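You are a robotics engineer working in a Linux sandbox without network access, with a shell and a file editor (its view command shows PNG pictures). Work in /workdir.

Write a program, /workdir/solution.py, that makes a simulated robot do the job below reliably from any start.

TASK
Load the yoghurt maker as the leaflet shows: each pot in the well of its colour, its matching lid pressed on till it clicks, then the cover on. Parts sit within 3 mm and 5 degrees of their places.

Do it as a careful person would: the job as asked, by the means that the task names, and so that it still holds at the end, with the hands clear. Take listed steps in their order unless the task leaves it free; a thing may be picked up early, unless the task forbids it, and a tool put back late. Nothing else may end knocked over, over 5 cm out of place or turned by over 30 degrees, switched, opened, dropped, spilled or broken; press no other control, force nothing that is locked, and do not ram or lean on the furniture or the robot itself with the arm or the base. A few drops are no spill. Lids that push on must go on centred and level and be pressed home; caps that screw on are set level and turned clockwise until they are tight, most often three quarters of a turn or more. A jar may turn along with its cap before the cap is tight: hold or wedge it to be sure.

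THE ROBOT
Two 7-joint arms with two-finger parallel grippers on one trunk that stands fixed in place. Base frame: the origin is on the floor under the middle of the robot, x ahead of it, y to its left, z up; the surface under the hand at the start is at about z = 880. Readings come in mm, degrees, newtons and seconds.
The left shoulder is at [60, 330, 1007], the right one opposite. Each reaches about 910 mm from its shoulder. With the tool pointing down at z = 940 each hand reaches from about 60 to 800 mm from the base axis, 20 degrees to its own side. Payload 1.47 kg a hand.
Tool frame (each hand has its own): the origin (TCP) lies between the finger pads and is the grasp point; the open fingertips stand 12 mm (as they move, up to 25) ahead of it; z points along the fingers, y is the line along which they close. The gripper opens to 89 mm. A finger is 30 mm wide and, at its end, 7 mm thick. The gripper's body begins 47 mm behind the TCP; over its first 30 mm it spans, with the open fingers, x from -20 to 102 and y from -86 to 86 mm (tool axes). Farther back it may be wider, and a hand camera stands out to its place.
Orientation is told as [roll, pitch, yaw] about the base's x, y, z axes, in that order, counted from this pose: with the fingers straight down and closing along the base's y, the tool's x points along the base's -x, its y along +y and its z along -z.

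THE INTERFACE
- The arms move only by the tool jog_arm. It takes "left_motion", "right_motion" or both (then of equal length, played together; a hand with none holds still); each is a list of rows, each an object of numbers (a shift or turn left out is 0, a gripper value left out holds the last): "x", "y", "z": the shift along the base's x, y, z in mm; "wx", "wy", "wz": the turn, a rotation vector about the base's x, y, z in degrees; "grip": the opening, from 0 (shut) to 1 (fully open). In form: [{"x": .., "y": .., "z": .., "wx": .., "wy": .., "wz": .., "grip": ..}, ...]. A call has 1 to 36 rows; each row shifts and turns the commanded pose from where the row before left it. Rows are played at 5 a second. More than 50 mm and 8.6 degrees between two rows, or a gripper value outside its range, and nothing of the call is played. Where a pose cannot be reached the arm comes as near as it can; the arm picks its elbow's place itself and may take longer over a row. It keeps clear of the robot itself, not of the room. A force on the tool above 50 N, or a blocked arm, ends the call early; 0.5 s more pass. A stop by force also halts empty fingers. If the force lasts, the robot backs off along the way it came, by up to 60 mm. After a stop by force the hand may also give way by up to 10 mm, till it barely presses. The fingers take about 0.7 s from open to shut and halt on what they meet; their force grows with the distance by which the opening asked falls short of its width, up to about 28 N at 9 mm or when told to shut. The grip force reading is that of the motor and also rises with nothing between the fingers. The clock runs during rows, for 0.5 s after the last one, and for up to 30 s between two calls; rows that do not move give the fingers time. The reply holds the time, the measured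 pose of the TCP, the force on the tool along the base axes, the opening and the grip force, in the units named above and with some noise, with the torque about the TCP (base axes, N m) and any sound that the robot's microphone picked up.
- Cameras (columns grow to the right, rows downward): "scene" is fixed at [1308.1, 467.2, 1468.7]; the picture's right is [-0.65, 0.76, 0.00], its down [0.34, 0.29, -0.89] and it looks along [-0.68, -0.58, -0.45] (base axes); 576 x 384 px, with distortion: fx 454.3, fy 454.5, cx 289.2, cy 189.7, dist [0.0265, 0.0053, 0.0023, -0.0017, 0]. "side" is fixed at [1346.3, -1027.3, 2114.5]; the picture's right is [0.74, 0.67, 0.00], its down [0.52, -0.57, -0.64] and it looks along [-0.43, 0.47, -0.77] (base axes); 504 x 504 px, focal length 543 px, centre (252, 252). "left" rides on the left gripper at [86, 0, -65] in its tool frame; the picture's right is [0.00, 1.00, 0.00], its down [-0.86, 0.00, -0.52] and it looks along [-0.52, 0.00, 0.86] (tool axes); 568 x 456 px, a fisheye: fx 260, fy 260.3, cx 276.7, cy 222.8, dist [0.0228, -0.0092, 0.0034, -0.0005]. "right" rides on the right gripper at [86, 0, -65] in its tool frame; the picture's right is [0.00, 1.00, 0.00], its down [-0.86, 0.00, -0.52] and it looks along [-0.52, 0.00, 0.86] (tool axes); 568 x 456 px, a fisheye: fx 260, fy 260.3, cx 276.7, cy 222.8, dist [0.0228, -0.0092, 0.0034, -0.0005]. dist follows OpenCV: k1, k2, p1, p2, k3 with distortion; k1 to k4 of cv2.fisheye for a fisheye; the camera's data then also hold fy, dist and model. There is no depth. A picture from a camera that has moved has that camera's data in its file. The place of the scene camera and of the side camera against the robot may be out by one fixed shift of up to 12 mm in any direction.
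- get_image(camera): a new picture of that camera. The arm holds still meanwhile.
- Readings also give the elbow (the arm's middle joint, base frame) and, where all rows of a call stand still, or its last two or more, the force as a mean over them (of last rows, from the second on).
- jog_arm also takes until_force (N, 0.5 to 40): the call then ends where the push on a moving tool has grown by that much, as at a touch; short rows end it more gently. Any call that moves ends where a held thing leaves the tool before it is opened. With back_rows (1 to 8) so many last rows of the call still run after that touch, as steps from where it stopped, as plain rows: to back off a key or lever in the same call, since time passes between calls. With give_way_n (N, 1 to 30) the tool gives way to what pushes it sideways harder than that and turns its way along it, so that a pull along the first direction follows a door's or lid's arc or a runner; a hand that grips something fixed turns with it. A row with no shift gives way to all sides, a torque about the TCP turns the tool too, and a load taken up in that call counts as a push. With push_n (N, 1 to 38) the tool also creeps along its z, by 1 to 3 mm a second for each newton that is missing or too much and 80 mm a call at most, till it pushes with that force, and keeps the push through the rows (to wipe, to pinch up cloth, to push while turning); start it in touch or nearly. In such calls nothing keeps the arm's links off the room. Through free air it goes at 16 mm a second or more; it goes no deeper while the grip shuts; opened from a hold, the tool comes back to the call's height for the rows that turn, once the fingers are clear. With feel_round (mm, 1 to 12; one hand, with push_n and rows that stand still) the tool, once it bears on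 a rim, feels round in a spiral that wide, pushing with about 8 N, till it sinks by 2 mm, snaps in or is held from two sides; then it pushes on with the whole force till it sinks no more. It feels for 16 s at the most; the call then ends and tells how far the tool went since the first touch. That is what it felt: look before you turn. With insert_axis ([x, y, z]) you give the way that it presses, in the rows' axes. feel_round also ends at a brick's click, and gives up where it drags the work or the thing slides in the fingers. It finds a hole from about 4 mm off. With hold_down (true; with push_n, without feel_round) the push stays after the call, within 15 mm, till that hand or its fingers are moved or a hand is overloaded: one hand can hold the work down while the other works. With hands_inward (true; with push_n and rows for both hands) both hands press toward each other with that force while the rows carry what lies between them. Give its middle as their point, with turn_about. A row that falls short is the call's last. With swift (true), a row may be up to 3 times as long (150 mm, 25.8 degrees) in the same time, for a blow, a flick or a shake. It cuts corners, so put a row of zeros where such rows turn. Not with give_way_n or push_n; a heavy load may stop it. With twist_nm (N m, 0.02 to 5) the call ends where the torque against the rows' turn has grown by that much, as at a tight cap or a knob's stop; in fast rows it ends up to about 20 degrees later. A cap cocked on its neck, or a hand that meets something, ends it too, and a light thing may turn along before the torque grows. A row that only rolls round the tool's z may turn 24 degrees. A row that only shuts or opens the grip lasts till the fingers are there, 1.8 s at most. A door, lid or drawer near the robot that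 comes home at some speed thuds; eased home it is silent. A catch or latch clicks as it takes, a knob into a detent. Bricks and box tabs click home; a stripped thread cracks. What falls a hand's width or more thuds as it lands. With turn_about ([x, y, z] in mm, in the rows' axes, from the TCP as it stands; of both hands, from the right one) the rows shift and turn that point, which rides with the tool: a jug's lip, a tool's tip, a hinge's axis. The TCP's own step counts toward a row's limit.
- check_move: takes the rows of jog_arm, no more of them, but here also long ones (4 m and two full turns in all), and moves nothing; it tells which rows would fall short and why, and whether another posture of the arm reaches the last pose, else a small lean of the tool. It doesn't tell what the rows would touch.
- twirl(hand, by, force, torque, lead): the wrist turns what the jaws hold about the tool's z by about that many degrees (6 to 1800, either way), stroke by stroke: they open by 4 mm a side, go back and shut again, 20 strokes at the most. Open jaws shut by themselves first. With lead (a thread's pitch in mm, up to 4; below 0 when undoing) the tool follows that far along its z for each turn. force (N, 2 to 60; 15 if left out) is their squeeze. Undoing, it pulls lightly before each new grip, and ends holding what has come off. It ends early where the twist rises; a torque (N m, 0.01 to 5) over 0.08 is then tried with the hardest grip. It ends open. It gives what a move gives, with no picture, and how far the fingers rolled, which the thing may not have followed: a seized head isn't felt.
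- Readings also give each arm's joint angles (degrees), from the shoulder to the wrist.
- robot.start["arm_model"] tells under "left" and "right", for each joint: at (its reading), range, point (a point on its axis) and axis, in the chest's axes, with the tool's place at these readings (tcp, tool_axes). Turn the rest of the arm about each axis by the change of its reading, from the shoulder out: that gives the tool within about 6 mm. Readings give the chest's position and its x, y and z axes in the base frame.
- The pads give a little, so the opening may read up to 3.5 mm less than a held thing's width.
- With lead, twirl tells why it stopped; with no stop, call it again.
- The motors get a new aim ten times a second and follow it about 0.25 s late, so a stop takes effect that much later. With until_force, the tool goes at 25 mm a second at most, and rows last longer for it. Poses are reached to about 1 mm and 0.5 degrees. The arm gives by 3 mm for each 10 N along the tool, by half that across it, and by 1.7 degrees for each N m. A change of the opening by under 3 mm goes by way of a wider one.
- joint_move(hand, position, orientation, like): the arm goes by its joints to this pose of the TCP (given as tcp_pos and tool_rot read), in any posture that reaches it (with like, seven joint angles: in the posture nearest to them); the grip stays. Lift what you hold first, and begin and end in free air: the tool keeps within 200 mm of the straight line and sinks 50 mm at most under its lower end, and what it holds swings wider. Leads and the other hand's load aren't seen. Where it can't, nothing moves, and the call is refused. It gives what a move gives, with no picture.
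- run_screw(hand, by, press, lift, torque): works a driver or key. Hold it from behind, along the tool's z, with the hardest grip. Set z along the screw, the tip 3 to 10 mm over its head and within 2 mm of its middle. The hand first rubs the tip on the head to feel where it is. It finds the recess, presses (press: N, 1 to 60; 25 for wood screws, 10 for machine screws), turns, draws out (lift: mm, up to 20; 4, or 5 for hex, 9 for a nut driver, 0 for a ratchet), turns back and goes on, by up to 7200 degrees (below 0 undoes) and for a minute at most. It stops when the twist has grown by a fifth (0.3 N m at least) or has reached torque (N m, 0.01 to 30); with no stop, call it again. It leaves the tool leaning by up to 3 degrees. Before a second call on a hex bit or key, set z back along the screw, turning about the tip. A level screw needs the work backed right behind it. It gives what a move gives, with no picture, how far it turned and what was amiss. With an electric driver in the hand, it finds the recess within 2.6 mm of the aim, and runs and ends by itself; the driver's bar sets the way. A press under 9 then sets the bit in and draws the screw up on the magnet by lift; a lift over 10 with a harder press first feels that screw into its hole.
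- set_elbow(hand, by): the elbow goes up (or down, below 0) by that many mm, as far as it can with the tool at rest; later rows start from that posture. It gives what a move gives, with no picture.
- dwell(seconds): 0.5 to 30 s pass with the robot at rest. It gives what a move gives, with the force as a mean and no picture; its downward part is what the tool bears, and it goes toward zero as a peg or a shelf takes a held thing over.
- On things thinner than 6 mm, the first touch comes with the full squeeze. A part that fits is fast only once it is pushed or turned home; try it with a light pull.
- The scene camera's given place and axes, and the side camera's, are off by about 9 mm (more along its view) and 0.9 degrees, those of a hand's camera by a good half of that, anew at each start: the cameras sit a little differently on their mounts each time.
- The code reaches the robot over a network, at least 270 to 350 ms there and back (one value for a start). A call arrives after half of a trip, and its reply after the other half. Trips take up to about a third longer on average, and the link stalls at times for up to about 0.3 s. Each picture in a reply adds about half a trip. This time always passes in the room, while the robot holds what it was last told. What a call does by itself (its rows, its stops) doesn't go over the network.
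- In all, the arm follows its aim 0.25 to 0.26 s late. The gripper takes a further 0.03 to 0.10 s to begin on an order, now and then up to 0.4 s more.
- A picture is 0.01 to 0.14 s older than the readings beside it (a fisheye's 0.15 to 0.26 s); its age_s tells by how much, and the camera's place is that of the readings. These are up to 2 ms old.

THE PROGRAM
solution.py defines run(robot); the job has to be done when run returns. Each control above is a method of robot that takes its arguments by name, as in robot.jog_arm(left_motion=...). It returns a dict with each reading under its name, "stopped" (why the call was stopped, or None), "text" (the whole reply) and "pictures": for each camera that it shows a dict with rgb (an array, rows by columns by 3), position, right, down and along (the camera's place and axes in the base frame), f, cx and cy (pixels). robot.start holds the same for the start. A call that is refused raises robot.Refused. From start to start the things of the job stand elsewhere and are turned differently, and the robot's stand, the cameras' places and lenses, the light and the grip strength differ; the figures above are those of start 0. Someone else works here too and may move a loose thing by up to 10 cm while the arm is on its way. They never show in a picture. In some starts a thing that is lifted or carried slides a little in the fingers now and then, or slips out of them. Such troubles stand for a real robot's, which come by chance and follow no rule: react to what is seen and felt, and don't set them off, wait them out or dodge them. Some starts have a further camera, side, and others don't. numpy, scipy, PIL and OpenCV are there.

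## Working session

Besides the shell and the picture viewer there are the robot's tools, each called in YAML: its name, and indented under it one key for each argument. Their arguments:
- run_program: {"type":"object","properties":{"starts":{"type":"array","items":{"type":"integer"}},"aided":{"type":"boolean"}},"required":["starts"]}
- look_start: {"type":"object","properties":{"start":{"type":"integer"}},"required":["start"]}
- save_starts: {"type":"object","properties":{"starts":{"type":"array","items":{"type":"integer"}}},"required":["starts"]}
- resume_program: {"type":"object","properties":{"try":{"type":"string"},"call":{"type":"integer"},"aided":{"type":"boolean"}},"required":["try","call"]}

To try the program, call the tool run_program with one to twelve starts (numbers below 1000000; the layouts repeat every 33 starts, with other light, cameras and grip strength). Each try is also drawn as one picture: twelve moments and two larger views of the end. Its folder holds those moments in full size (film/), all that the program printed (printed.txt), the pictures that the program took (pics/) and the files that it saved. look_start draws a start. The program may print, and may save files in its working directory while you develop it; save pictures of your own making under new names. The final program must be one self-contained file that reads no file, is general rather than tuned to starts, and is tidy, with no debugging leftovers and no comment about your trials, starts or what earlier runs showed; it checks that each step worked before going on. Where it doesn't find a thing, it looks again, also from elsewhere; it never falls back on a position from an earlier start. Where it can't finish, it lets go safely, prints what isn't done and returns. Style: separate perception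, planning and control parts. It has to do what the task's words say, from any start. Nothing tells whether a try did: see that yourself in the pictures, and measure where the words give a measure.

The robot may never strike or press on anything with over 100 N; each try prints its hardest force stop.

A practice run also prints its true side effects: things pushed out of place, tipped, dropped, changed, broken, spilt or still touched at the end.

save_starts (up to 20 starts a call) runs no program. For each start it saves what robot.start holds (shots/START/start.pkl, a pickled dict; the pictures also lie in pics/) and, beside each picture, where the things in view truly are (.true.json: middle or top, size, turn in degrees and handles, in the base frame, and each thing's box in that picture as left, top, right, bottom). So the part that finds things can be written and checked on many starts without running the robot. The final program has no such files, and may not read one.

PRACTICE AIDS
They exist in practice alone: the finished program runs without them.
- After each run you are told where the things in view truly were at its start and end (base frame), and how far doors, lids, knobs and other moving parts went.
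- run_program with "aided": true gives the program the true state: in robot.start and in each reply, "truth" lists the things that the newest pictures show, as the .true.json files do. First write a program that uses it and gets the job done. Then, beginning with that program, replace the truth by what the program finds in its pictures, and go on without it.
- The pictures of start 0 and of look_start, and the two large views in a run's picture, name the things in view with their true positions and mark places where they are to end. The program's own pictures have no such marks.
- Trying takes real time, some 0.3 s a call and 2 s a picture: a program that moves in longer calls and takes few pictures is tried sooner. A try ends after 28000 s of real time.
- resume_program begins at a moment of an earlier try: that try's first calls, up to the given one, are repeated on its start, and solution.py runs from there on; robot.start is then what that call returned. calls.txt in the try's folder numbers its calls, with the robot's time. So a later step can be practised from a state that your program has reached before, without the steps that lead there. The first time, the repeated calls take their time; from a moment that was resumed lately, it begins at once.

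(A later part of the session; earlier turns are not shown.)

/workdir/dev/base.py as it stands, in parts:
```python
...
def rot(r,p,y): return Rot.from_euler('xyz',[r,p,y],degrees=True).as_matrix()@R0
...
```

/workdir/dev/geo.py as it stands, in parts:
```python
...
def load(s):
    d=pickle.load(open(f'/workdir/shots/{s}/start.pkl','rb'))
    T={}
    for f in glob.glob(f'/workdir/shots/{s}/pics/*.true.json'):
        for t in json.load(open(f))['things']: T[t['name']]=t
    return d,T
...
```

View /workdir/v/a.png

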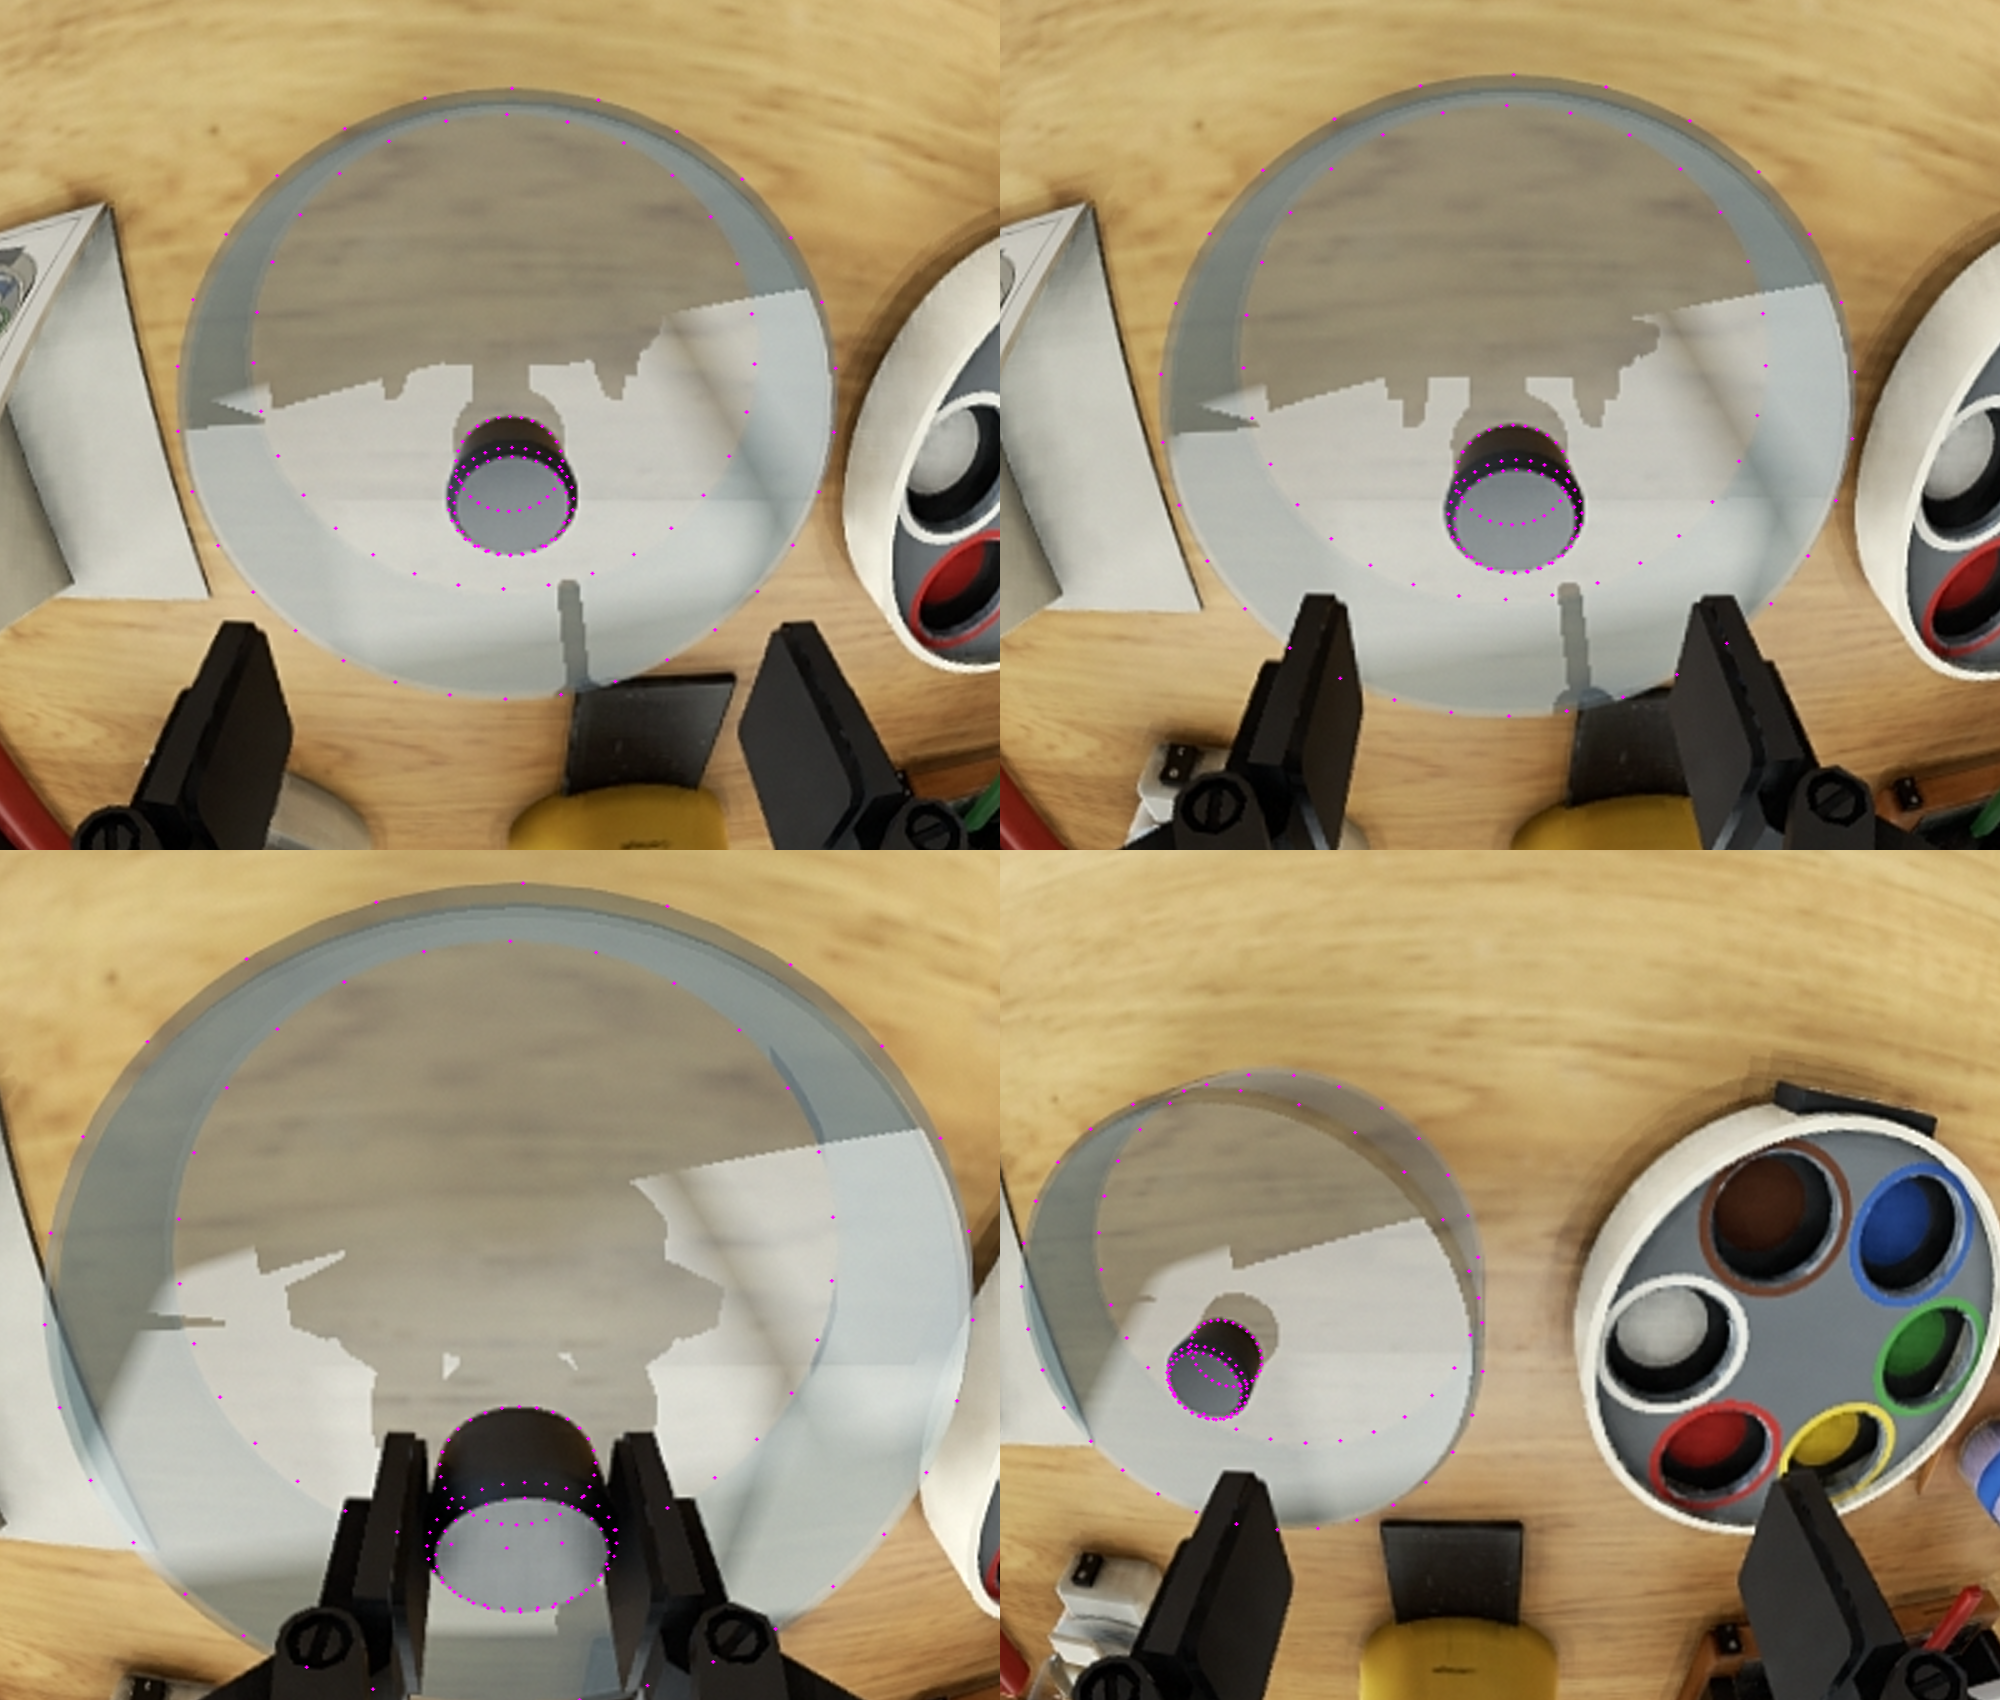

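```bash
cd /workdir; mkdir -p src; cat > src/p0_head.py <<'E'
"""Load a yoghurt maker: six pots into their wells, six lids pressed on, then the cover.

Lengths are in mm, angles in degrees, forces in N; poses are in the robot's base frame.
"""
import copy
from dataclasses import dataclass, field

import cv2
import numpy as np
from scipy import ndimage
from scipy.optimize import least_squares, linear_sum_assignment
from scipy.spatial.transform import Rotation

# ======================================================================================
# The things and the robot
# ======================================================================================

LEAFLET_GROUPS = (("yellow", "red", "white"), ("brown", "blue", "green"))
COLOURS = LEAFLET_GROUPS[0] + LEAFLET_GROUPS[1]

BENCH_GUESS = 880.0
BOARD_THICKNESS = 9.0
WORK_AREA = (240.0, 820.0, -720.0, 440.0)

# The maker; heights count from the bench.
MAKER_RADIUS, RIM_INNER_RADIUS, RIM_HEIGHT = 112.0, 106.7, 50.0
DECK_HEIGHT, WELL_FLOOR_HEIGHT = 44.0, 24.0
WELL_CIRCLE, RING_RADIUS, WELL_RADIUS, SPOT_RADIUS = 72.0, 35.2, 30.0, 22.0
LID_SEAT = 61.0  # from a pot's foot to the lower edge of its closed lid

UP = np.array([0.0, 0.0, 1.0])
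FINGERS_DOWN = np.diag([-1.0, 1.0, -1.0])
FULL_OPENING = 88.9


def turn(vector):
    """Rotation matrix of a rotation vector in degrees."""
    return Rotation.from_rotvec(np.array(vector, float), degrees=True).as_matrix()


def turn_vector(matrix):
    return Rotation.from_matrix(matrix).as_rotvec(degrees=True)


def heading(angle):
    """Level unit vector(s) at an angle from the base's x."""
    a = np.radians(angle)
    return np.stack([np.cos(a), np.sin(a), np.zeros_like(a)], -1)


def bearing(vector):
    return float(np.degrees(np.arctan2(vector[1], vector[0])))


def level_distance(a, b):
    return float(np.hypot(a[0] - b[0], a[1] - b[1]))


def tilt_of(axis):
    return float(np.degrees(np.arccos(np.clip(axis[2], -1.0, 1.0))))


def tilt_to(axis):
    """The smallest rotation that takes the vertical to an axis."""
    hinge = np.cross(UP, axis)
    return turn(hinge / max(np.linalg.norm(hinge), 1e-9) * tilt_of(axis))


def fingertip_lead(gap):
    """How far the fingertips stand ahead of the TCP: the fingers swing on 55 mm links."""
    return float(np.sqrt(55.0 ** 2 - (gap / 2 - 9.0) ** 2) - 30.0)


@dataclass
class Pose:
    pos: np.ndarray
    rot: np.ndarray = field(default_factory=lambda: np.eye(3))

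    def apply(self, points):
        return np.asarray(points, float) @ self.rot.T + self.pos

    def __mul__(self, other):
        return Pose(self.apply(other.pos), self.rot @ other.rot)

    def inverse(self):
        return Pose(-self.pos @ self.rot, self.rot.T)

    def shifted(self, by):
        return Pose(self.pos + by, self.rot)

    def raised(self, by):
        return self.shifted(UP * by)

    def at_height(self, z):
        return self.raised(z - self.pos[2])

    @property
    def axis(self):
        return self.rot[:, 2]


@dataclass(frozen=True)
class Column:
    """An upright cylinder: the room that a thing takes up."""
    x: float
    y: float
    radius: float
    bottom: float
    top: float

E
cat > src/p1_see.py <<'E'

# ======================================================================================
# Perception
# ======================================================================================

ALL, NEAR, FAR = 0, 1, -1  # the arc of a circle that shows as an edge, as the camera sees it


class Outline:
    """The circular edges of a thing, as points with outward normals in its own frame."""

    def __init__(self, circles):
        points, normals, arcs = [], [], []
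        for x, y, z, radius, arc in circles:
            count = 96 if radius > 60 else 32
            out = heading(np.arange(count) * 360.0 / count)
            points.append(np.array([x, y, z]) + radius * out)
            normals.append(out)
            arcs.append(np.full(count, arc))
        self.points, self.normals = np.concatenate(points), np.concatenate(normals)
        self.arcs = np.concatenate(arcs)
        self.top = float(self.points[:, 2].max())


def round_outline(*circles):
    return Outline([(0.0, 0.0, z, radius, arc) for z, radius, arc in circles])


def arc_shows(arc, facing):
    """facing: cosine between a wall's normal and the way to the camera."""
    return (arc == ALL) | ((arc == NEAR) & (facing > 0.15)) | ((arc == FAR) & (facing < 0.0))


class View:
    """A picture of a hand's fisheye camera, with the camera's place and the tool's."""

    def __init__(self, picture, tool, gap, mount):
        self.picture, self.tool, self.gap = picture, tool, gap
        self.rgb = np.asarray(picture["rgb"], np.float32)
        self.smooth = cv2.GaussianBlur(self.rgb, (0, 0), 0.7)
        self.focal = np.array([picture["f"], picture.get("fy", picture["f"])], float)
        self.centre = np.array([picture["cx"], picture["cy"]], float)
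        self.distortion = np.asarray(picture.get("dist", np.zeros(4)), float)
        u, _, vt = np.linalg.svd(np.array([picture[k] for k in ("right", "down", "along")], float).T)
        self.told = Pose(np.array(picture["position"], float), u @ vt)
        self.camera = self.mounted(mount).camera
        self.open = self._open_pixels()

    def mounted(self, mount):
        """This view with the camera shifted and turned on its mount."""
        view = copy.copy(self)
        view.camera = self.told * Pose(np.asarray(mount[:3], float), turn(mount[3:]))
        return view

    def project(self, points):
        q = (np.asarray(points, float) - self.camera.pos) @ self.camera.rot
        off_axis = np.maximum(np.hypot(q[..., 0], q[..., 1]), 1e-9)
        angle = np.arctan2(off_axis, q[..., 2])
        a2, k = angle ** 2, self.distortion
        bent = angle * (1 + a2 * (k[0] + a2 * (k[1] + a2 * (k[2] + a2 * k[3]))))
        return q[..., :2] * (bent / off_axis)[..., None] * self.focal + self.centre

    def _open_pixels(self):
        """1 where the picture shows the room, 0 on the gripper and outside the lens."""
        rows, cols = self.rgb.shape[:2]
        v, u = np.mgrid[:rows, :cols]
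        mask = (np.hypot(u - self.centre[0], v - self.centre[1]) < 1.08 * self.focal[0]).astype(np.uint8)
        mask[v > self.centre[1] + 0.58 * self.focal[1]] = 0
        tip, inner = fingertip_lead(self.gap), self.gap / 2
        for side in (-1, 1):
            for sections in (((tip + 1, 8), (tip - 45, 20)), ((tip - 45, 30), (-62, 70))):
                corners = [(x, side * (inner + y), z) for z, thickness in sections
                           for x in (-16, 0, 16) for y in (-0.5, thickness)]
                hull = cv2.convexHull(np.round(self.project(self.tool.apply(corners))).astype(np.int32))
                cv2.fillConvexPoly(mask, hull, 0)
        mask[[0, -1]] = mask[:, [0, -1]] = 0
        return cv2.erode(mask, np.ones((3, 3), np.uint8))

    @staticmethod
    def sample(image, pixels, method=cv2.INTER_LINEAR):
        grid = np.asarray(pixels, np.float32)
        if grid.ndim == 3:
            return cv2.remap(image, grid, None, method)
        return cv2.remap(image, grid[None], None, method)[0]

    def shows(self, points, blockers=()):
        """Which points are in the open part of the picture and behind none of the columns."""
        seen = self.sample(self.open, self.project(points), cv2.INTER_NEAREST) > 0
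        rays = self.camera.pos - points
        rise = np.maximum(rays[..., 2], 1e-6)
        for column in blockers:
            offset = np.array([column.x, column.y]) - points[..., :2]
            first = np.maximum((column.bottom - points[..., 2]) / rise, 0.0)
            last = (column.top - points[..., 2]) / rise
            along = (offset * rays[..., :2]).sum(-1) / np.maximum((rays[..., :2] ** 2).sum(-1), 1e-6)
            miss = np.linalg.norm(offset - rays[..., :2] * np.clip(along, first, last)[..., None], axis=-1)
            seen &= (last <= first) | (miss > column.radius)
        return seen

    def facing(self, points, normals):
        rays = self.camera.pos - points
        return (rays * normals).sum(-1) / np.linalg.norm(rays, axis=-1)

    def colour_at(self, points, blockers=()):
        """Median colour of the points that show, or None."""
        seen = self.shows(points, blockers) if len(points) else np.zeros(0, bool)
        if seen.sum() < 5:
            return None
        return np.median(self.sample(self.smooth, self.project(points[seen])), axis=0)


class Grid:
    """A level raster over a box (x0, x1, y0, y1): x grows along a row, y from row to row."""

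    def __init__(self, box, step):
        self.step = step
        self.x = np.arange(box[0], box[1] + step / 2, step, dtype=np.float32)
        self.y = np.arange(box[2], box[3] + step / 2, step, dtype=np.float32)

    def points(self, z):
        x, y = np.meshgrid(self.x, self.y)
        return np.stack([x, y, np.full_like(x, z)], -1)


def box_round(point, reach):
    return point[0] - reach, point[0] + reach, point[1] - reach, point[1] + reach


class EdgeMap:
    """A view laid flat on a level plane, as the strength of its edges in each direction."""

    DIRECTIONS = 16

    def __init__(self, view, box, z, step=2.0):
        self.view, self.z, self.grid = view, z, Grid(box, step)
        points = self.grid.points(z)
        pixels = view.project(points)
        flat = view.sample(view.smooth, pixels)
        rays = view.camera.pos - points
        steep = rays[..., 2] > 0.42 * np.linalg.norm(rays, axis=-1)
        self.open = (view.sample(view.open, pixels, cv2.INTER_NEAREST) * steep).astype(np.float32)
        flat = cv2.GaussianBlur(flat, (0, 0), 0.7)
        gx, gy = (cv2.Sobel(flat, cv2.CV_32F, *order, scale=1 / 8) for order in ((1, 0), (0, 1)))
        xx, xy, yy = (gx * gx).sum(-1), (gx * gy).sum(-1), (gy * gy).sum(-1)
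        self.strength = []
        for c, s, _ in heading(np.arange(self.DIRECTIONS) * 180.0 / self.DIRECTIONS).tolist():
            across = np.sqrt(np.maximum(c * c * xx + 2 * c * s * xy + s * s * yy, 0))
            along = np.sqrt(np.maximum(s * s * xx - 2 * c * s * xy + c * c * yy, 0))
            self.strength.append(self.open * np.maximum(across - 1.5 * along, 0) / (across + 6.0))

    def match(self, outline, grid, z, yaw=0.0):
        """For an upright outline at each place of the grid: edge evidence, and the share that shows."""
        eye, size = self.view.camera.pos, (len(grid.x), len(grid.y))
        spin = turn(UP * yaw)
        evidence, shown, expected = (np.zeros(size[::-1], np.float32) for _ in range(3))
        for point, normal, arc in zip(outline.points @ spin.T, outline.normals @ spin.T, outline.arcs):
            drop = eye[2] - z - point[2]
            dx, dy = (eye[0] - point[0] - grid.x)[None, :], (eye[1] - point[1] - grid.y)[:, None]
            facing = (dx * normal[0] + dy * normal[1]) / np.sqrt(dx * dx + dy * dy + drop * drop)
            due = arc_shows(arc, facing).astype(np.float32)
            scale = (eye[2] - self.z) / drop
            origin = eye[:2] + (np.array([grid.x[0], grid.y[0]]) + point[:2] - eye[:2]) * scale
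            shift = (origin - [self.grid.x[0], self.grid.y[0]]) / self.grid.step
            zoom = scale * grid.step / self.grid.step
            warp = np.array([[zoom, 0, shift[0]], [0, zoom, shift[1]]])
            direction = int(round(bearing(normal) / 180.0 * self.DIRECTIONS)) % self.DIRECTIONS
            flags = cv2.INTER_LINEAR | cv2.WARP_INVERSE_MAP
            evidence += due * cv2.warpAffine(self.strength[direction], warp, size, flags=flags)
            shown += due * cv2.warpAffine(self.open, warp, size, flags=flags)
            expected += due
        return evidence / np.maximum(shown, 0.6 * expected + 1e-6), shown / np.maximum(expected, 1)


def match_all(maps, outline, grid, z, yaw=0.0):
    """Mean edge evidence over the maps that show the outline."""
    total = weight = 0.0
    for edge_map in maps:
        evidence, share = edge_map.match(outline, grid, z, yaw)
        counts = np.clip((share - 0.3) / 0.5, 0, 1)
        total, weight = total + evidence * counts, weight + counts
    return total / np.maximum(weight, min(len(maps), 1.5))


def peaks(score, grid, count, spacing):
    """The highest local maxima of a score, as (score, x, y)."""
    size = 2 * int(spacing / grid.step) + 1
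    rows, cols = np.nonzero((score == ndimage.maximum_filter(score, size)) & (score > 0))
    found = [(float(score[r, c]), float(grid.x[c]), float(grid.y[r])) for r, c in zip(rows, cols)]
    return sorted(found, reverse=True)[:count]


@dataclass
class Edges:
    """Edge pixels found near an outline in one view."""
    points: np.ndarray
    pixels: np.ndarray
    normals: np.ndarray
    sought: int

    def misses(self, view, pose):
        return ((view.project(pose.apply(self.points)) - self.pixels) * self.normals).sum(-1)


def find_edges(view, outline, pose, window, blockers=()):
    """Look for the strongest edge across each point of an outline, within a window in pixels."""
    points, normals = pose.apply(outline.points), outline.normals @ pose.rot.T
    used = arc_shows(outline.arcs, view.facing(points, normals)) & view.shows(points, blockers)
    if not used.any():
        return Edges(np.zeros((0, 3)), np.zeros((0, 2)), np.zeros((0, 2)), 0)
    points, normals = points[used], normals[used]
    pixels = view.project(points)
    along = view.project(points + 0.1 * np.cross(pose.axis, normals)) - pixels
    along /= np.linalg.norm(along, axis=1, keepdims=True)
    across = along[:, ::-1] * [1, -1]
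    steps = np.arange(-window - 2, window + 2.01, 0.5)
    line = pixels[:, None] + across[:, None] * steps[:, None]
    left, middle, right = (view.sample(view.smooth, line + k * along[:, None]) for k in (-1, 0, 1))
    slope = ndimage.gaussian_filter1d((left + middle + right) / 3, 1.2, axis=1, order=1) * 2
    strength = np.linalg.norm(slope, axis=-1)
    askew = np.linalg.norm(right - left, axis=-1) / 2
    peak = np.zeros(strength.shape, bool)
    peak[:, 3:-3] = ((strength[:, 3:-3] >= strength[:, 2:-4]) & (strength[:, 3:-3] > strength[:, 4:-2]))
    peak &= (strength > 1.5) & (strength > 1.7 * askew)
    best = np.argmax(peak * np.sqrt(strength) * np.exp(-0.5 * (steps / window) ** 2), axis=1)
    rows = np.nonzero(peak[np.arange(len(best)), best])[0]
    before, at, after = (strength[rows, best[rows] + k] for k in (-1, 0, 1))
    offset = steps[best[rows]] + 0.25 * (before - after) / (before - 2 * at + after)
    return Edges(outline.points[used][rows], pixels[rows] + across[rows] * offset[:, None],
                 across[rows], int(used.sum()))


def fit_outline(outline, model, spread, windows, blockers=(), start=None):
    """Fit parameters so that an outline lies on the pictures' edges.

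    model(parameters) gives a list of (view, pose); spread is how far each parameter is
    expected to stray from zero. Returns the parameters and the share of the outline that
    has an edge on it.
    """
    spread = np.asarray(spread, float)
    values = np.zeros(len(spread)) if start is None else np.asarray(start, float)
    for window in windows:
        found = [find_edges(view, outline, pose, window, blockers) for view, pose in model(values)]
        for _ in range(3):
            def misses(v):
                return np.concatenate([e.misses(*placed) for e, placed in zip(found, model(v))])
            miss = misses(values)
            slopes = np.stack([(misses(values + 0.01 * unit) - miss) / 0.01 for unit in np.eye(len(values))], 1)
            weighted = slopes.T / (1 + (miss / (0.35 * window)) ** 2) ** 2
            values = values - np.linalg.solve(weighted @ slopes + np.diag(spread ** -2.0),
                                              weighted @ miss + values / spread ** 2)
    hits = sought = 0
    for view, pose in model(values):
        edges = find_edges(view, outline, pose, 2.0, blockers)
        hits, sought = hits + int((np.abs(edges.misses(view, pose)) < 1.2).sum()), sought + edges.sought
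    return values, hits / max(sought, 30)


# ---- the maker

RIM = [(0.0, 0.0, RIM_HEIGHT, MAKER_RADIUS, FAR), (0.0, 0.0, RIM_HEIGHT, RIM_INNER_RADIUS, NEAR),
       (0.0, 0.0, DECK_HEIGHT, RIM_INNER_RADIUS, FAR)]
WELL_OFFSETS = WELL_CIRCLE * heading(np.arange(6) * 60.0)
RINGS = [(x, y, DECK_HEIGHT, RING_RADIUS, ALL) for x, y, _ in WELL_OFFSETS]
RIM_OUTLINE, RINGS_OUTLINE = Outline(RIM), Outline(RINGS)
MAKER_OUTLINE = Outline(RIM + RINGS)


def moved_on_bench(pose, dx, dy, spin, dz=0.0):
    return Pose(pose.pos + [dx, dy, dz], turn(UP * spin) @ pose.rot)


def search_maker(views, box, bench):
    """The place where a rim with six rings in it shows best; its yaw is told within a sixth of a turn."""
    wide = (box[0] - 130, box[1] + 130, box[2] - 130, box[3] + 130)
    maps = [EdgeMap(view, wide, bench + DECK_HEIGHT) for view in views]
    grid, options = Grid(box, 3.0), []
    for _, x, y in peaks(match_all(maps, RIM_OUTLINE, grid, bench), grid, 4, 30):
        near = Grid(box_round((x, y), 12), 2.0)
        for yaw in np.arange(0.0, 60.0, 3.0):
            options += [(*peak, yaw) for peak in peaks(match_all(maps, RINGS_OUTLINE, near, bench, yaw), near, 1, 30)]
    if not options:
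        return None
    _, x, y, yaw = max(options)
    return Pose(np.array([x, y, bench]), turn(UP * yaw))


def fit_maker(views, guess, blockers=(), height_spread=0.5):
    def model(v):
        return [(view, moved_on_bench(guess, *v)) for view in views]
    values, quality = fit_outline(MAKER_OUTLINE, model, (10, 10, 5, height_spread), (5, 3, 2, 1.5), blockers)
    return moved_on_bench(guess, *values), quality
E
cat > dev/lib.py <<'E'
import sys, glob, json, pickle, numpy as np, cv2, types
sys.path.insert(0,'/workdir/dev')
src=''.join(open(f).read() for f in sorted(glob.glob('/workdir/src/p*.py')))
open('/workdir/dev/built.py','w').write(src)
import built as S
from geo import load, loadpic
from scipy.spatial.transform import Rotation as Rot
np.set_printoptions(precision=2,suppress=True,linewidth=200)
def toolpose(d,h): return S.Pose(np.array(d[h+'_tcp_pos']),Rot.from_euler('xyz',d[h+'_tool_rot'],degrees=True).as_matrix()@S.FINGERS_DOWN)
def startview(d,h,m=np.zeros(6)): return S.View(d['pictures'][h],toolpose(d,h),d[h+'_finger_gap'],m)
def draw(view,items,z=2,mask=True):
    im=view.rgb.copy()
    if mask: im[view.open==0]=im[view.open==0]*.6+[0,0,90]
    im=cv2.resize(im.astype(np.uint8)[:,:,::-1],None,fx=z,fy=z,interpolation=cv2.INTER_CUBIC)
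    for o,p,*c in items:
        P=p.apply(o.points); ok=S.arc_shows(o.arcs,view.facing(P,o.normals@p.rot.T))
        for q in view.project(P[ok]): cv2.circle(im,tuple(np.round((q*z+(z-1)/2)*16).astype(int)),16,c[0] if c else (255,0,255),-1,16,4)
    return im
def tile(ims,cols,out='/workdir/v/a.png'):
    ims=list(ims)
    while len(ims)%cols: ims.append(np.zeros_like(ims[0]))
    cv2.imwrite(out,np.vstack([np.hstack(ims[i:i+cols]) for i in range(0,len(ims),cols)]))
STARTS=sorted(int(p.split('/')[-1]) for p in glob.glob('/workdir/shots/*'))
E
cat > /tmp/a.py <<'E'
import sys; sys.path.insert(0,'dev')
from lib import *
import time
ims=[]
for s in STARTS:
    d,T=load(s); v=startview(d,'right'); t=time.time()
    p=S.search_maker([v],(350,760,-520,60),880); t1=time.time()-t
    q,ql=S.fit_maker([v],p,height_spread=8)
    print(s,p.pos,q.pos,round(S.bearing(q.rot[:,0]),1),round(ql,2),q.pos[:2]-T['yoghurt maker']['centre'][:2],round(t1,1),round(time.time()-t,1))
    if len(ims)<6: ims.append(draw(v,[(S.MAKER_OUTLINE,q)],1.2))
tile(ims,3)
E
python3 /tmp/a.py
```

```text
0 [ 607. -179.  880.] [ 607.41 -178.78  877.01] 27.6 0.87 [4.41 5.22] 1.8 1.9
1 [ 615. -230.  880.] [ 614.58 -230.34  881.4 ] 29.9 0.83 [3.58 6.66] 1.5 1.5
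2 [ 503. -271.  880.] [ 503.01 -270.71  879.56] 4.2 0.81 [-2.99  2.29] 1.5 1.5
3 [ 661. -332.  880.] [ 662.79 -332.92  878.05] 32.1 0.67 [ 7.79 -2.92] 2.2 2.3
4 [ 599. -178.  880.] [ 604.06 -179.2   874.73] 29.7 0.83 [-0.94  0.8 ] 2.5 2.5
5 [ 566. -200.  880.] [ 569.66 -201.39  875.76] -1.1 0.83 [ 1.66 -6.39] 1.6 1.7
6 [ 615. -235.  880.] [ 609.29 -232.73  886.34] 30.1 0.79 [ 2.29 -7.73] 2.7 2.7
7 [ 612. -182.  880.] [ 605.4  -180.35  885.24] 29.8 0.77 [ 0.4  -0.35] 2.3 2.3
8 [ 607. -224.  880.] [ 601.78 -224.77  887.14] 29.7 0.77 [-3.22  5.23] 3.0 3.1
9 [ 615. -235.  880.] [ 610.27 -233.94  885.99] 29.8 0.77 [ 5.27 -3.94] 1.9 2.0
10 [ 672. -178.  880.] [ 671.69 -177.86  877.49] 34.3 0.68 [11.69 -3.86] 1.9 1.9
11 [ 623. -238.  880.] [ 623.56 -238.04  879.96] 30.0 0.45 [14.56 -0.04] 2.2 2.3
12 [ 609. -179.  880.] [ 603.59 -177.97  886.53] 29.7 0.82 [-1.41  2.03] 2.4 2.4
13 [ 566. -246.  880.] [ 567.19 -245.68  878.71] 33.2 0.81 [ 3.19 -1.68] 2.7 2.8
14 [ 584. -307.  880.] [ 586.55 -307.03  878.09] 27.7 0.78 [ 1.55 -3.03] 1.9 2.0
15 [ 610. -229.  880.] [ 608.89 -228.39  882.81] 29.5 0.83 [3.89 1.61] 1.7 1.7
16 [ 610. -230.  880.] [ 607.46 -230.25  880.43] 30.4 0.77 [-4.54 -1.25] 1.7 1.7
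17 [ 617. -235.  880.] [ 612.54 -235.68  884.56] 29.4 0.74 [ 7.54 -5.68] 2.8 2.8
18 [ 610. -231.  880.] [ 604.5  -230.65  884.81] 30.0 0.76 [-0.5  -0.65] 2.8 2.8
19 [ 603. -278.  880.] [ 601.06 -278.38  882.56] 29.7 0.79 [-3.94  1.62] 2.7 2.7
20 [ 614. -154.  880.] [ 611.83 -154.1   880.81] 32.4 0.83 [-0.17 -8.1 ] 2.8 2.8
21 [ 606. -172.  880.] [ 602.12 -171.15  882.99] 30.0 0.78 [ 4.12 -1.15] 2.4 2.4
22 [ 611. -285.  880.] [ 617.77 -287.42  875.72] 30.2 0.8 [ 6.77 -3.42] 2.5 2.5
23 [ 594. -129.  880.] [ 603.1  -132.07  870.95] 28.1 0.75 [8.1  2.93] 2.4 2.4
24 [ 609. -176.  880.] [ 608.33 -177.15  882.82] 29.4 0.84 [3.33 2.85] 2.8 2.9
25 [ 618. -197.  880.] [ 616.32 -197.68  881.82] 26.1 0.78 [ 7.32 -5.68] 2.8 2.8
26 [ 612. -231.  880.] [ 608.39 -231.07  886.49] 29.6 0.79 [ 3.39 -1.07] 2.7 2.7
27 [ 650. -191.  880.] [ 647.53 -191.05  881.59] 34.7 0.66 [ 11.53 -11.05] 2.6 2.6
28 [ 605. -232.  880.] [ 607.97 -231.97  877.52] 29.6 0.8 [ 2.97 -1.97] 2.7 2.8
29 [ 618. -233.  880.] [ 615.25 -233.07  883.73] 29.9 0.75 [-2.75 -0.07] 2.3 2.3
30 [ 609. -284.  880.] [ 607.75 -283.67  881.61] 29.6 0.81 [ 2.75 -3.67] 2.6 2.7
31 [ 608. -280.  880.] [ 608.89 -280.61  879.58] 30.1 0.82 [ 3.89 -0.61] 2.8 2.8
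32 [ 593. -238.  880.] [ 589.24 -237.49  882.32] 27.8 0.77 [ 4.24 -2.49] 2.6 2.6
33 [ 607. -187.  880.] [ 604.66 -191.63  884.54] 26.8 0.85 [ 1.66 -7.63] 2.4 2.4
34 [ 614. -236.  880.] [ 616.62 -238.88  878.48] 28.8 0.76 [ 5.62 -2.88] 2.6 2.7
35 [ 501. -265.  880.] [ 495.75 -262.68  887.17] 4.0 0.81 [-10.25   9.32] 2.6 2.6
76 [ 665. -179.  880.] [ 658.91 -178.92  884.07] 30.9 0.79 [-1.09 -4.92] 2.5 2.5
111 [ 612. -179.  880.] [ 609.88 -178.62  882.15] 30.2 0.76 [4.88 1.38] 3.4 3.5
1002 [ 606. -175.  880.] [ 608.49 -175.62  878.48] 30.4 0.82 [3.49 4.38] 3.9 3.9
5010 [ 642. -182.  880.] [ 644.73 -184.18  878.44] 31.6 0.85 [ 8.73 -4.18] 3.9 3.9
70012 [ 623. -279.  880.] [ 613.52 -277.01  886.65] 31.4 0.62 [8.52 2.99] 3.3 3.4
```

View /workdir/v/a.png

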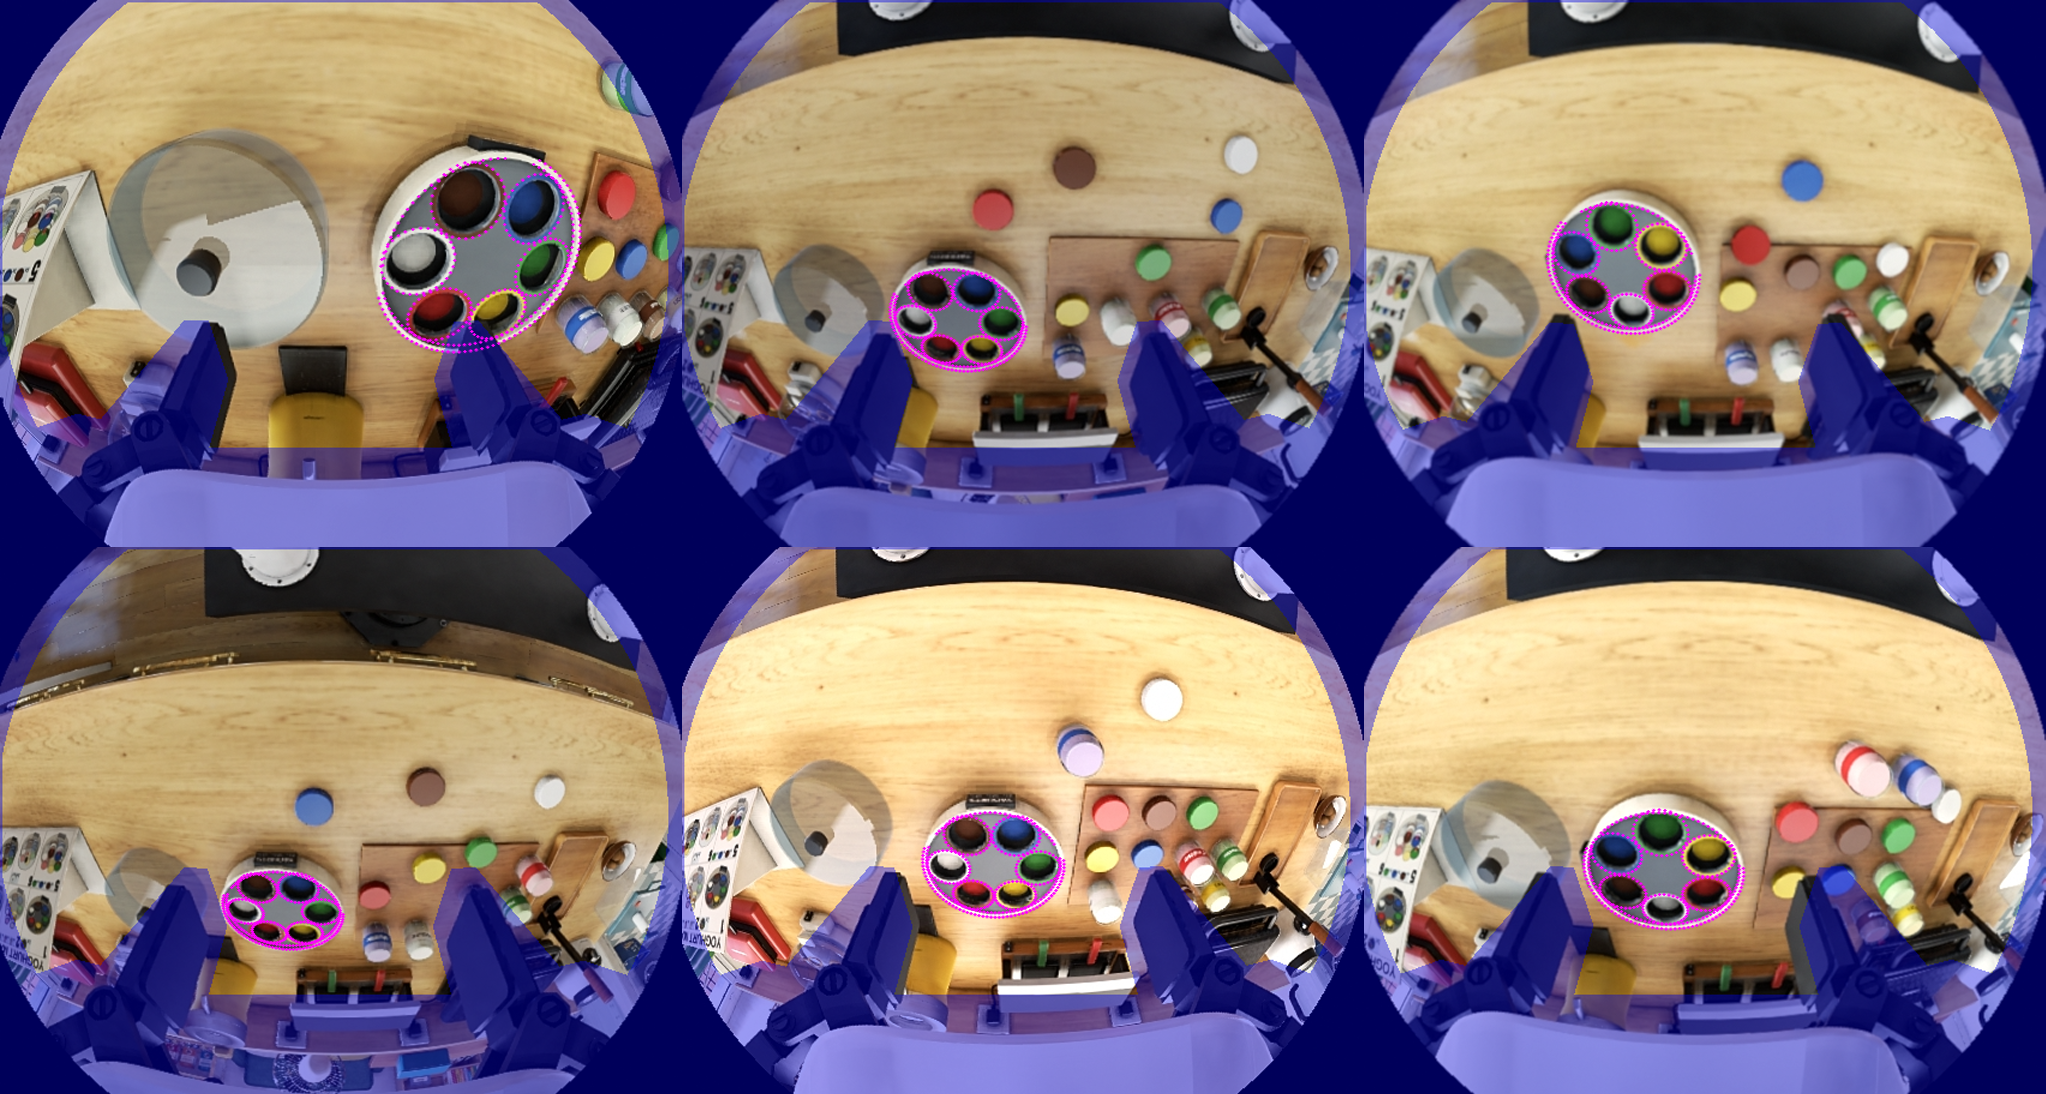

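```bash
cd /workdir; ls; ls src dev runs; cat src/p0_head.py
```

```text
dev
pics
runs
shots
solution.py
src
start0
v
dev:
base.py
built.py
geo.py
lib.py
mont.py

runs:
003_start0
004_start0
005_start0

src:
p0_head.py
p1_see.py
"""Load a yoghurt maker: six pots into their wells, six lids pressed on, then the cover.

Lengths are in mm, angles in degrees, forces in N; poses are in the robot's base frame.
"""
import copy
from dataclasses import dataclass, field

import cv2
import numpy as np
from scipy import ndimage
from scipy.optimize import least_squares, linear_sum_assignment
from scipy.spatial.transform import Rotation

# ======================================================================================
# The things and the robot
# ======================================================================================

LEAFLET_GROUPS = (("yellow", "red", "white"), ("brown", "blue", "green"))
COLOURS = LEAFLET_GROUPS[0] + LEAFLET_GROUPS[1]

BENCH_GUESS = 880.0
BOARD_THICKNESS = 9.0
WORK_AREA = (240.0, 820.0, -720.0, 440.0)

# The maker; heights count from the bench.
MAKER_RADIUS, RIM_INNER_RADIUS, RIM_HEIGHT = 112.0, 106.7, 50.0
DECK_HEIGHT, WELL_FLOOR_HEIGHT = 44.0, 24.0
WELL_CIRCLE, RING_RADIUS, WELL_RADIUS, SPOT_RADIUS = 72.0, 35.2, 30.0, 22.0
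LID_SEAT = 61.0  # from a pot's foot to the lower edge of its closed lid

UP = np.array([0.0, 0.0, 1.0])
FINGERS_DOWN = np.diag([-1.0, 1.0, -1.0])
FULL_OPENING = 88.9


def turn(vector):
    """Rotation matrix of a rotation vector in degrees."""
    return Rotation.from_rotvec(np.array(vector, float), degrees=True).as_matrix()


def turn_vector(matrix):
    return Rotation.from_matrix(matrix).as_rotvec(degrees=True)


def heading(angle):
    """Level unit vector(s) at an angle from the base's x."""
    a = np.radians(angle)
    return np.stack([np.cos(a), np.sin(a), np.zeros_like(a)], -1)


def bearing(vector):
    return float(np.degrees(np.arctan2(vector[1], vector[0])))


def level_distance(a, b):
    return float(np.hypot(a[0] - b[0], a[1] - b[1]))


def tilt_of(axis):
    return float(np.degrees(np.arccos(np.clip(axis[2], -1.0, 1.0))))


def tilt_to(axis):
    """The smallest rotation that takes the vertical to an axis."""
    hinge = np.cross(UP, axis)
    return turn(hinge / max(np.linalg.norm(hinge), 1e-9) * tilt_of(axis))


def fingertip_lead(gap):
    """How far the fingertips stand ahead of the TCP: the fingers swing on 55 mm links."""
    return float(np.sqrt(55.0 ** 2 - (gap / 2 - 9.0) ** 2) - 30.0)


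@dataclass
class Pose:
    pos: np.ndarray
    rot: np.ndarray = field(default_factory=lambda: np.eye(3))

    def apply(self, points):
        return np.asarray(points, float) @ self.rot.T + self.pos

    def __mul__(self, other):
        return Pose(self.apply(other.pos), self.rot @ other.rot)

    def inverse(self):
        return Pose(-self.pos @ self.rot, self.rot.T)

    def shifted(self, by):
        return Pose(self.pos + by, self.rot)

    def raised(self, by):
        return self.shifted(UP * by)

    def at_height(self, z):
        return self.raised(z - self.pos[2])

    @property
    def axis(self):
        return self.rot[:, 2]


@dataclass(frozen=True)
class Column:
    """An upright cylinder: the room that a thing takes up."""
    x: float
    y: float
    radius: float
    bottom: float
    top: float
```

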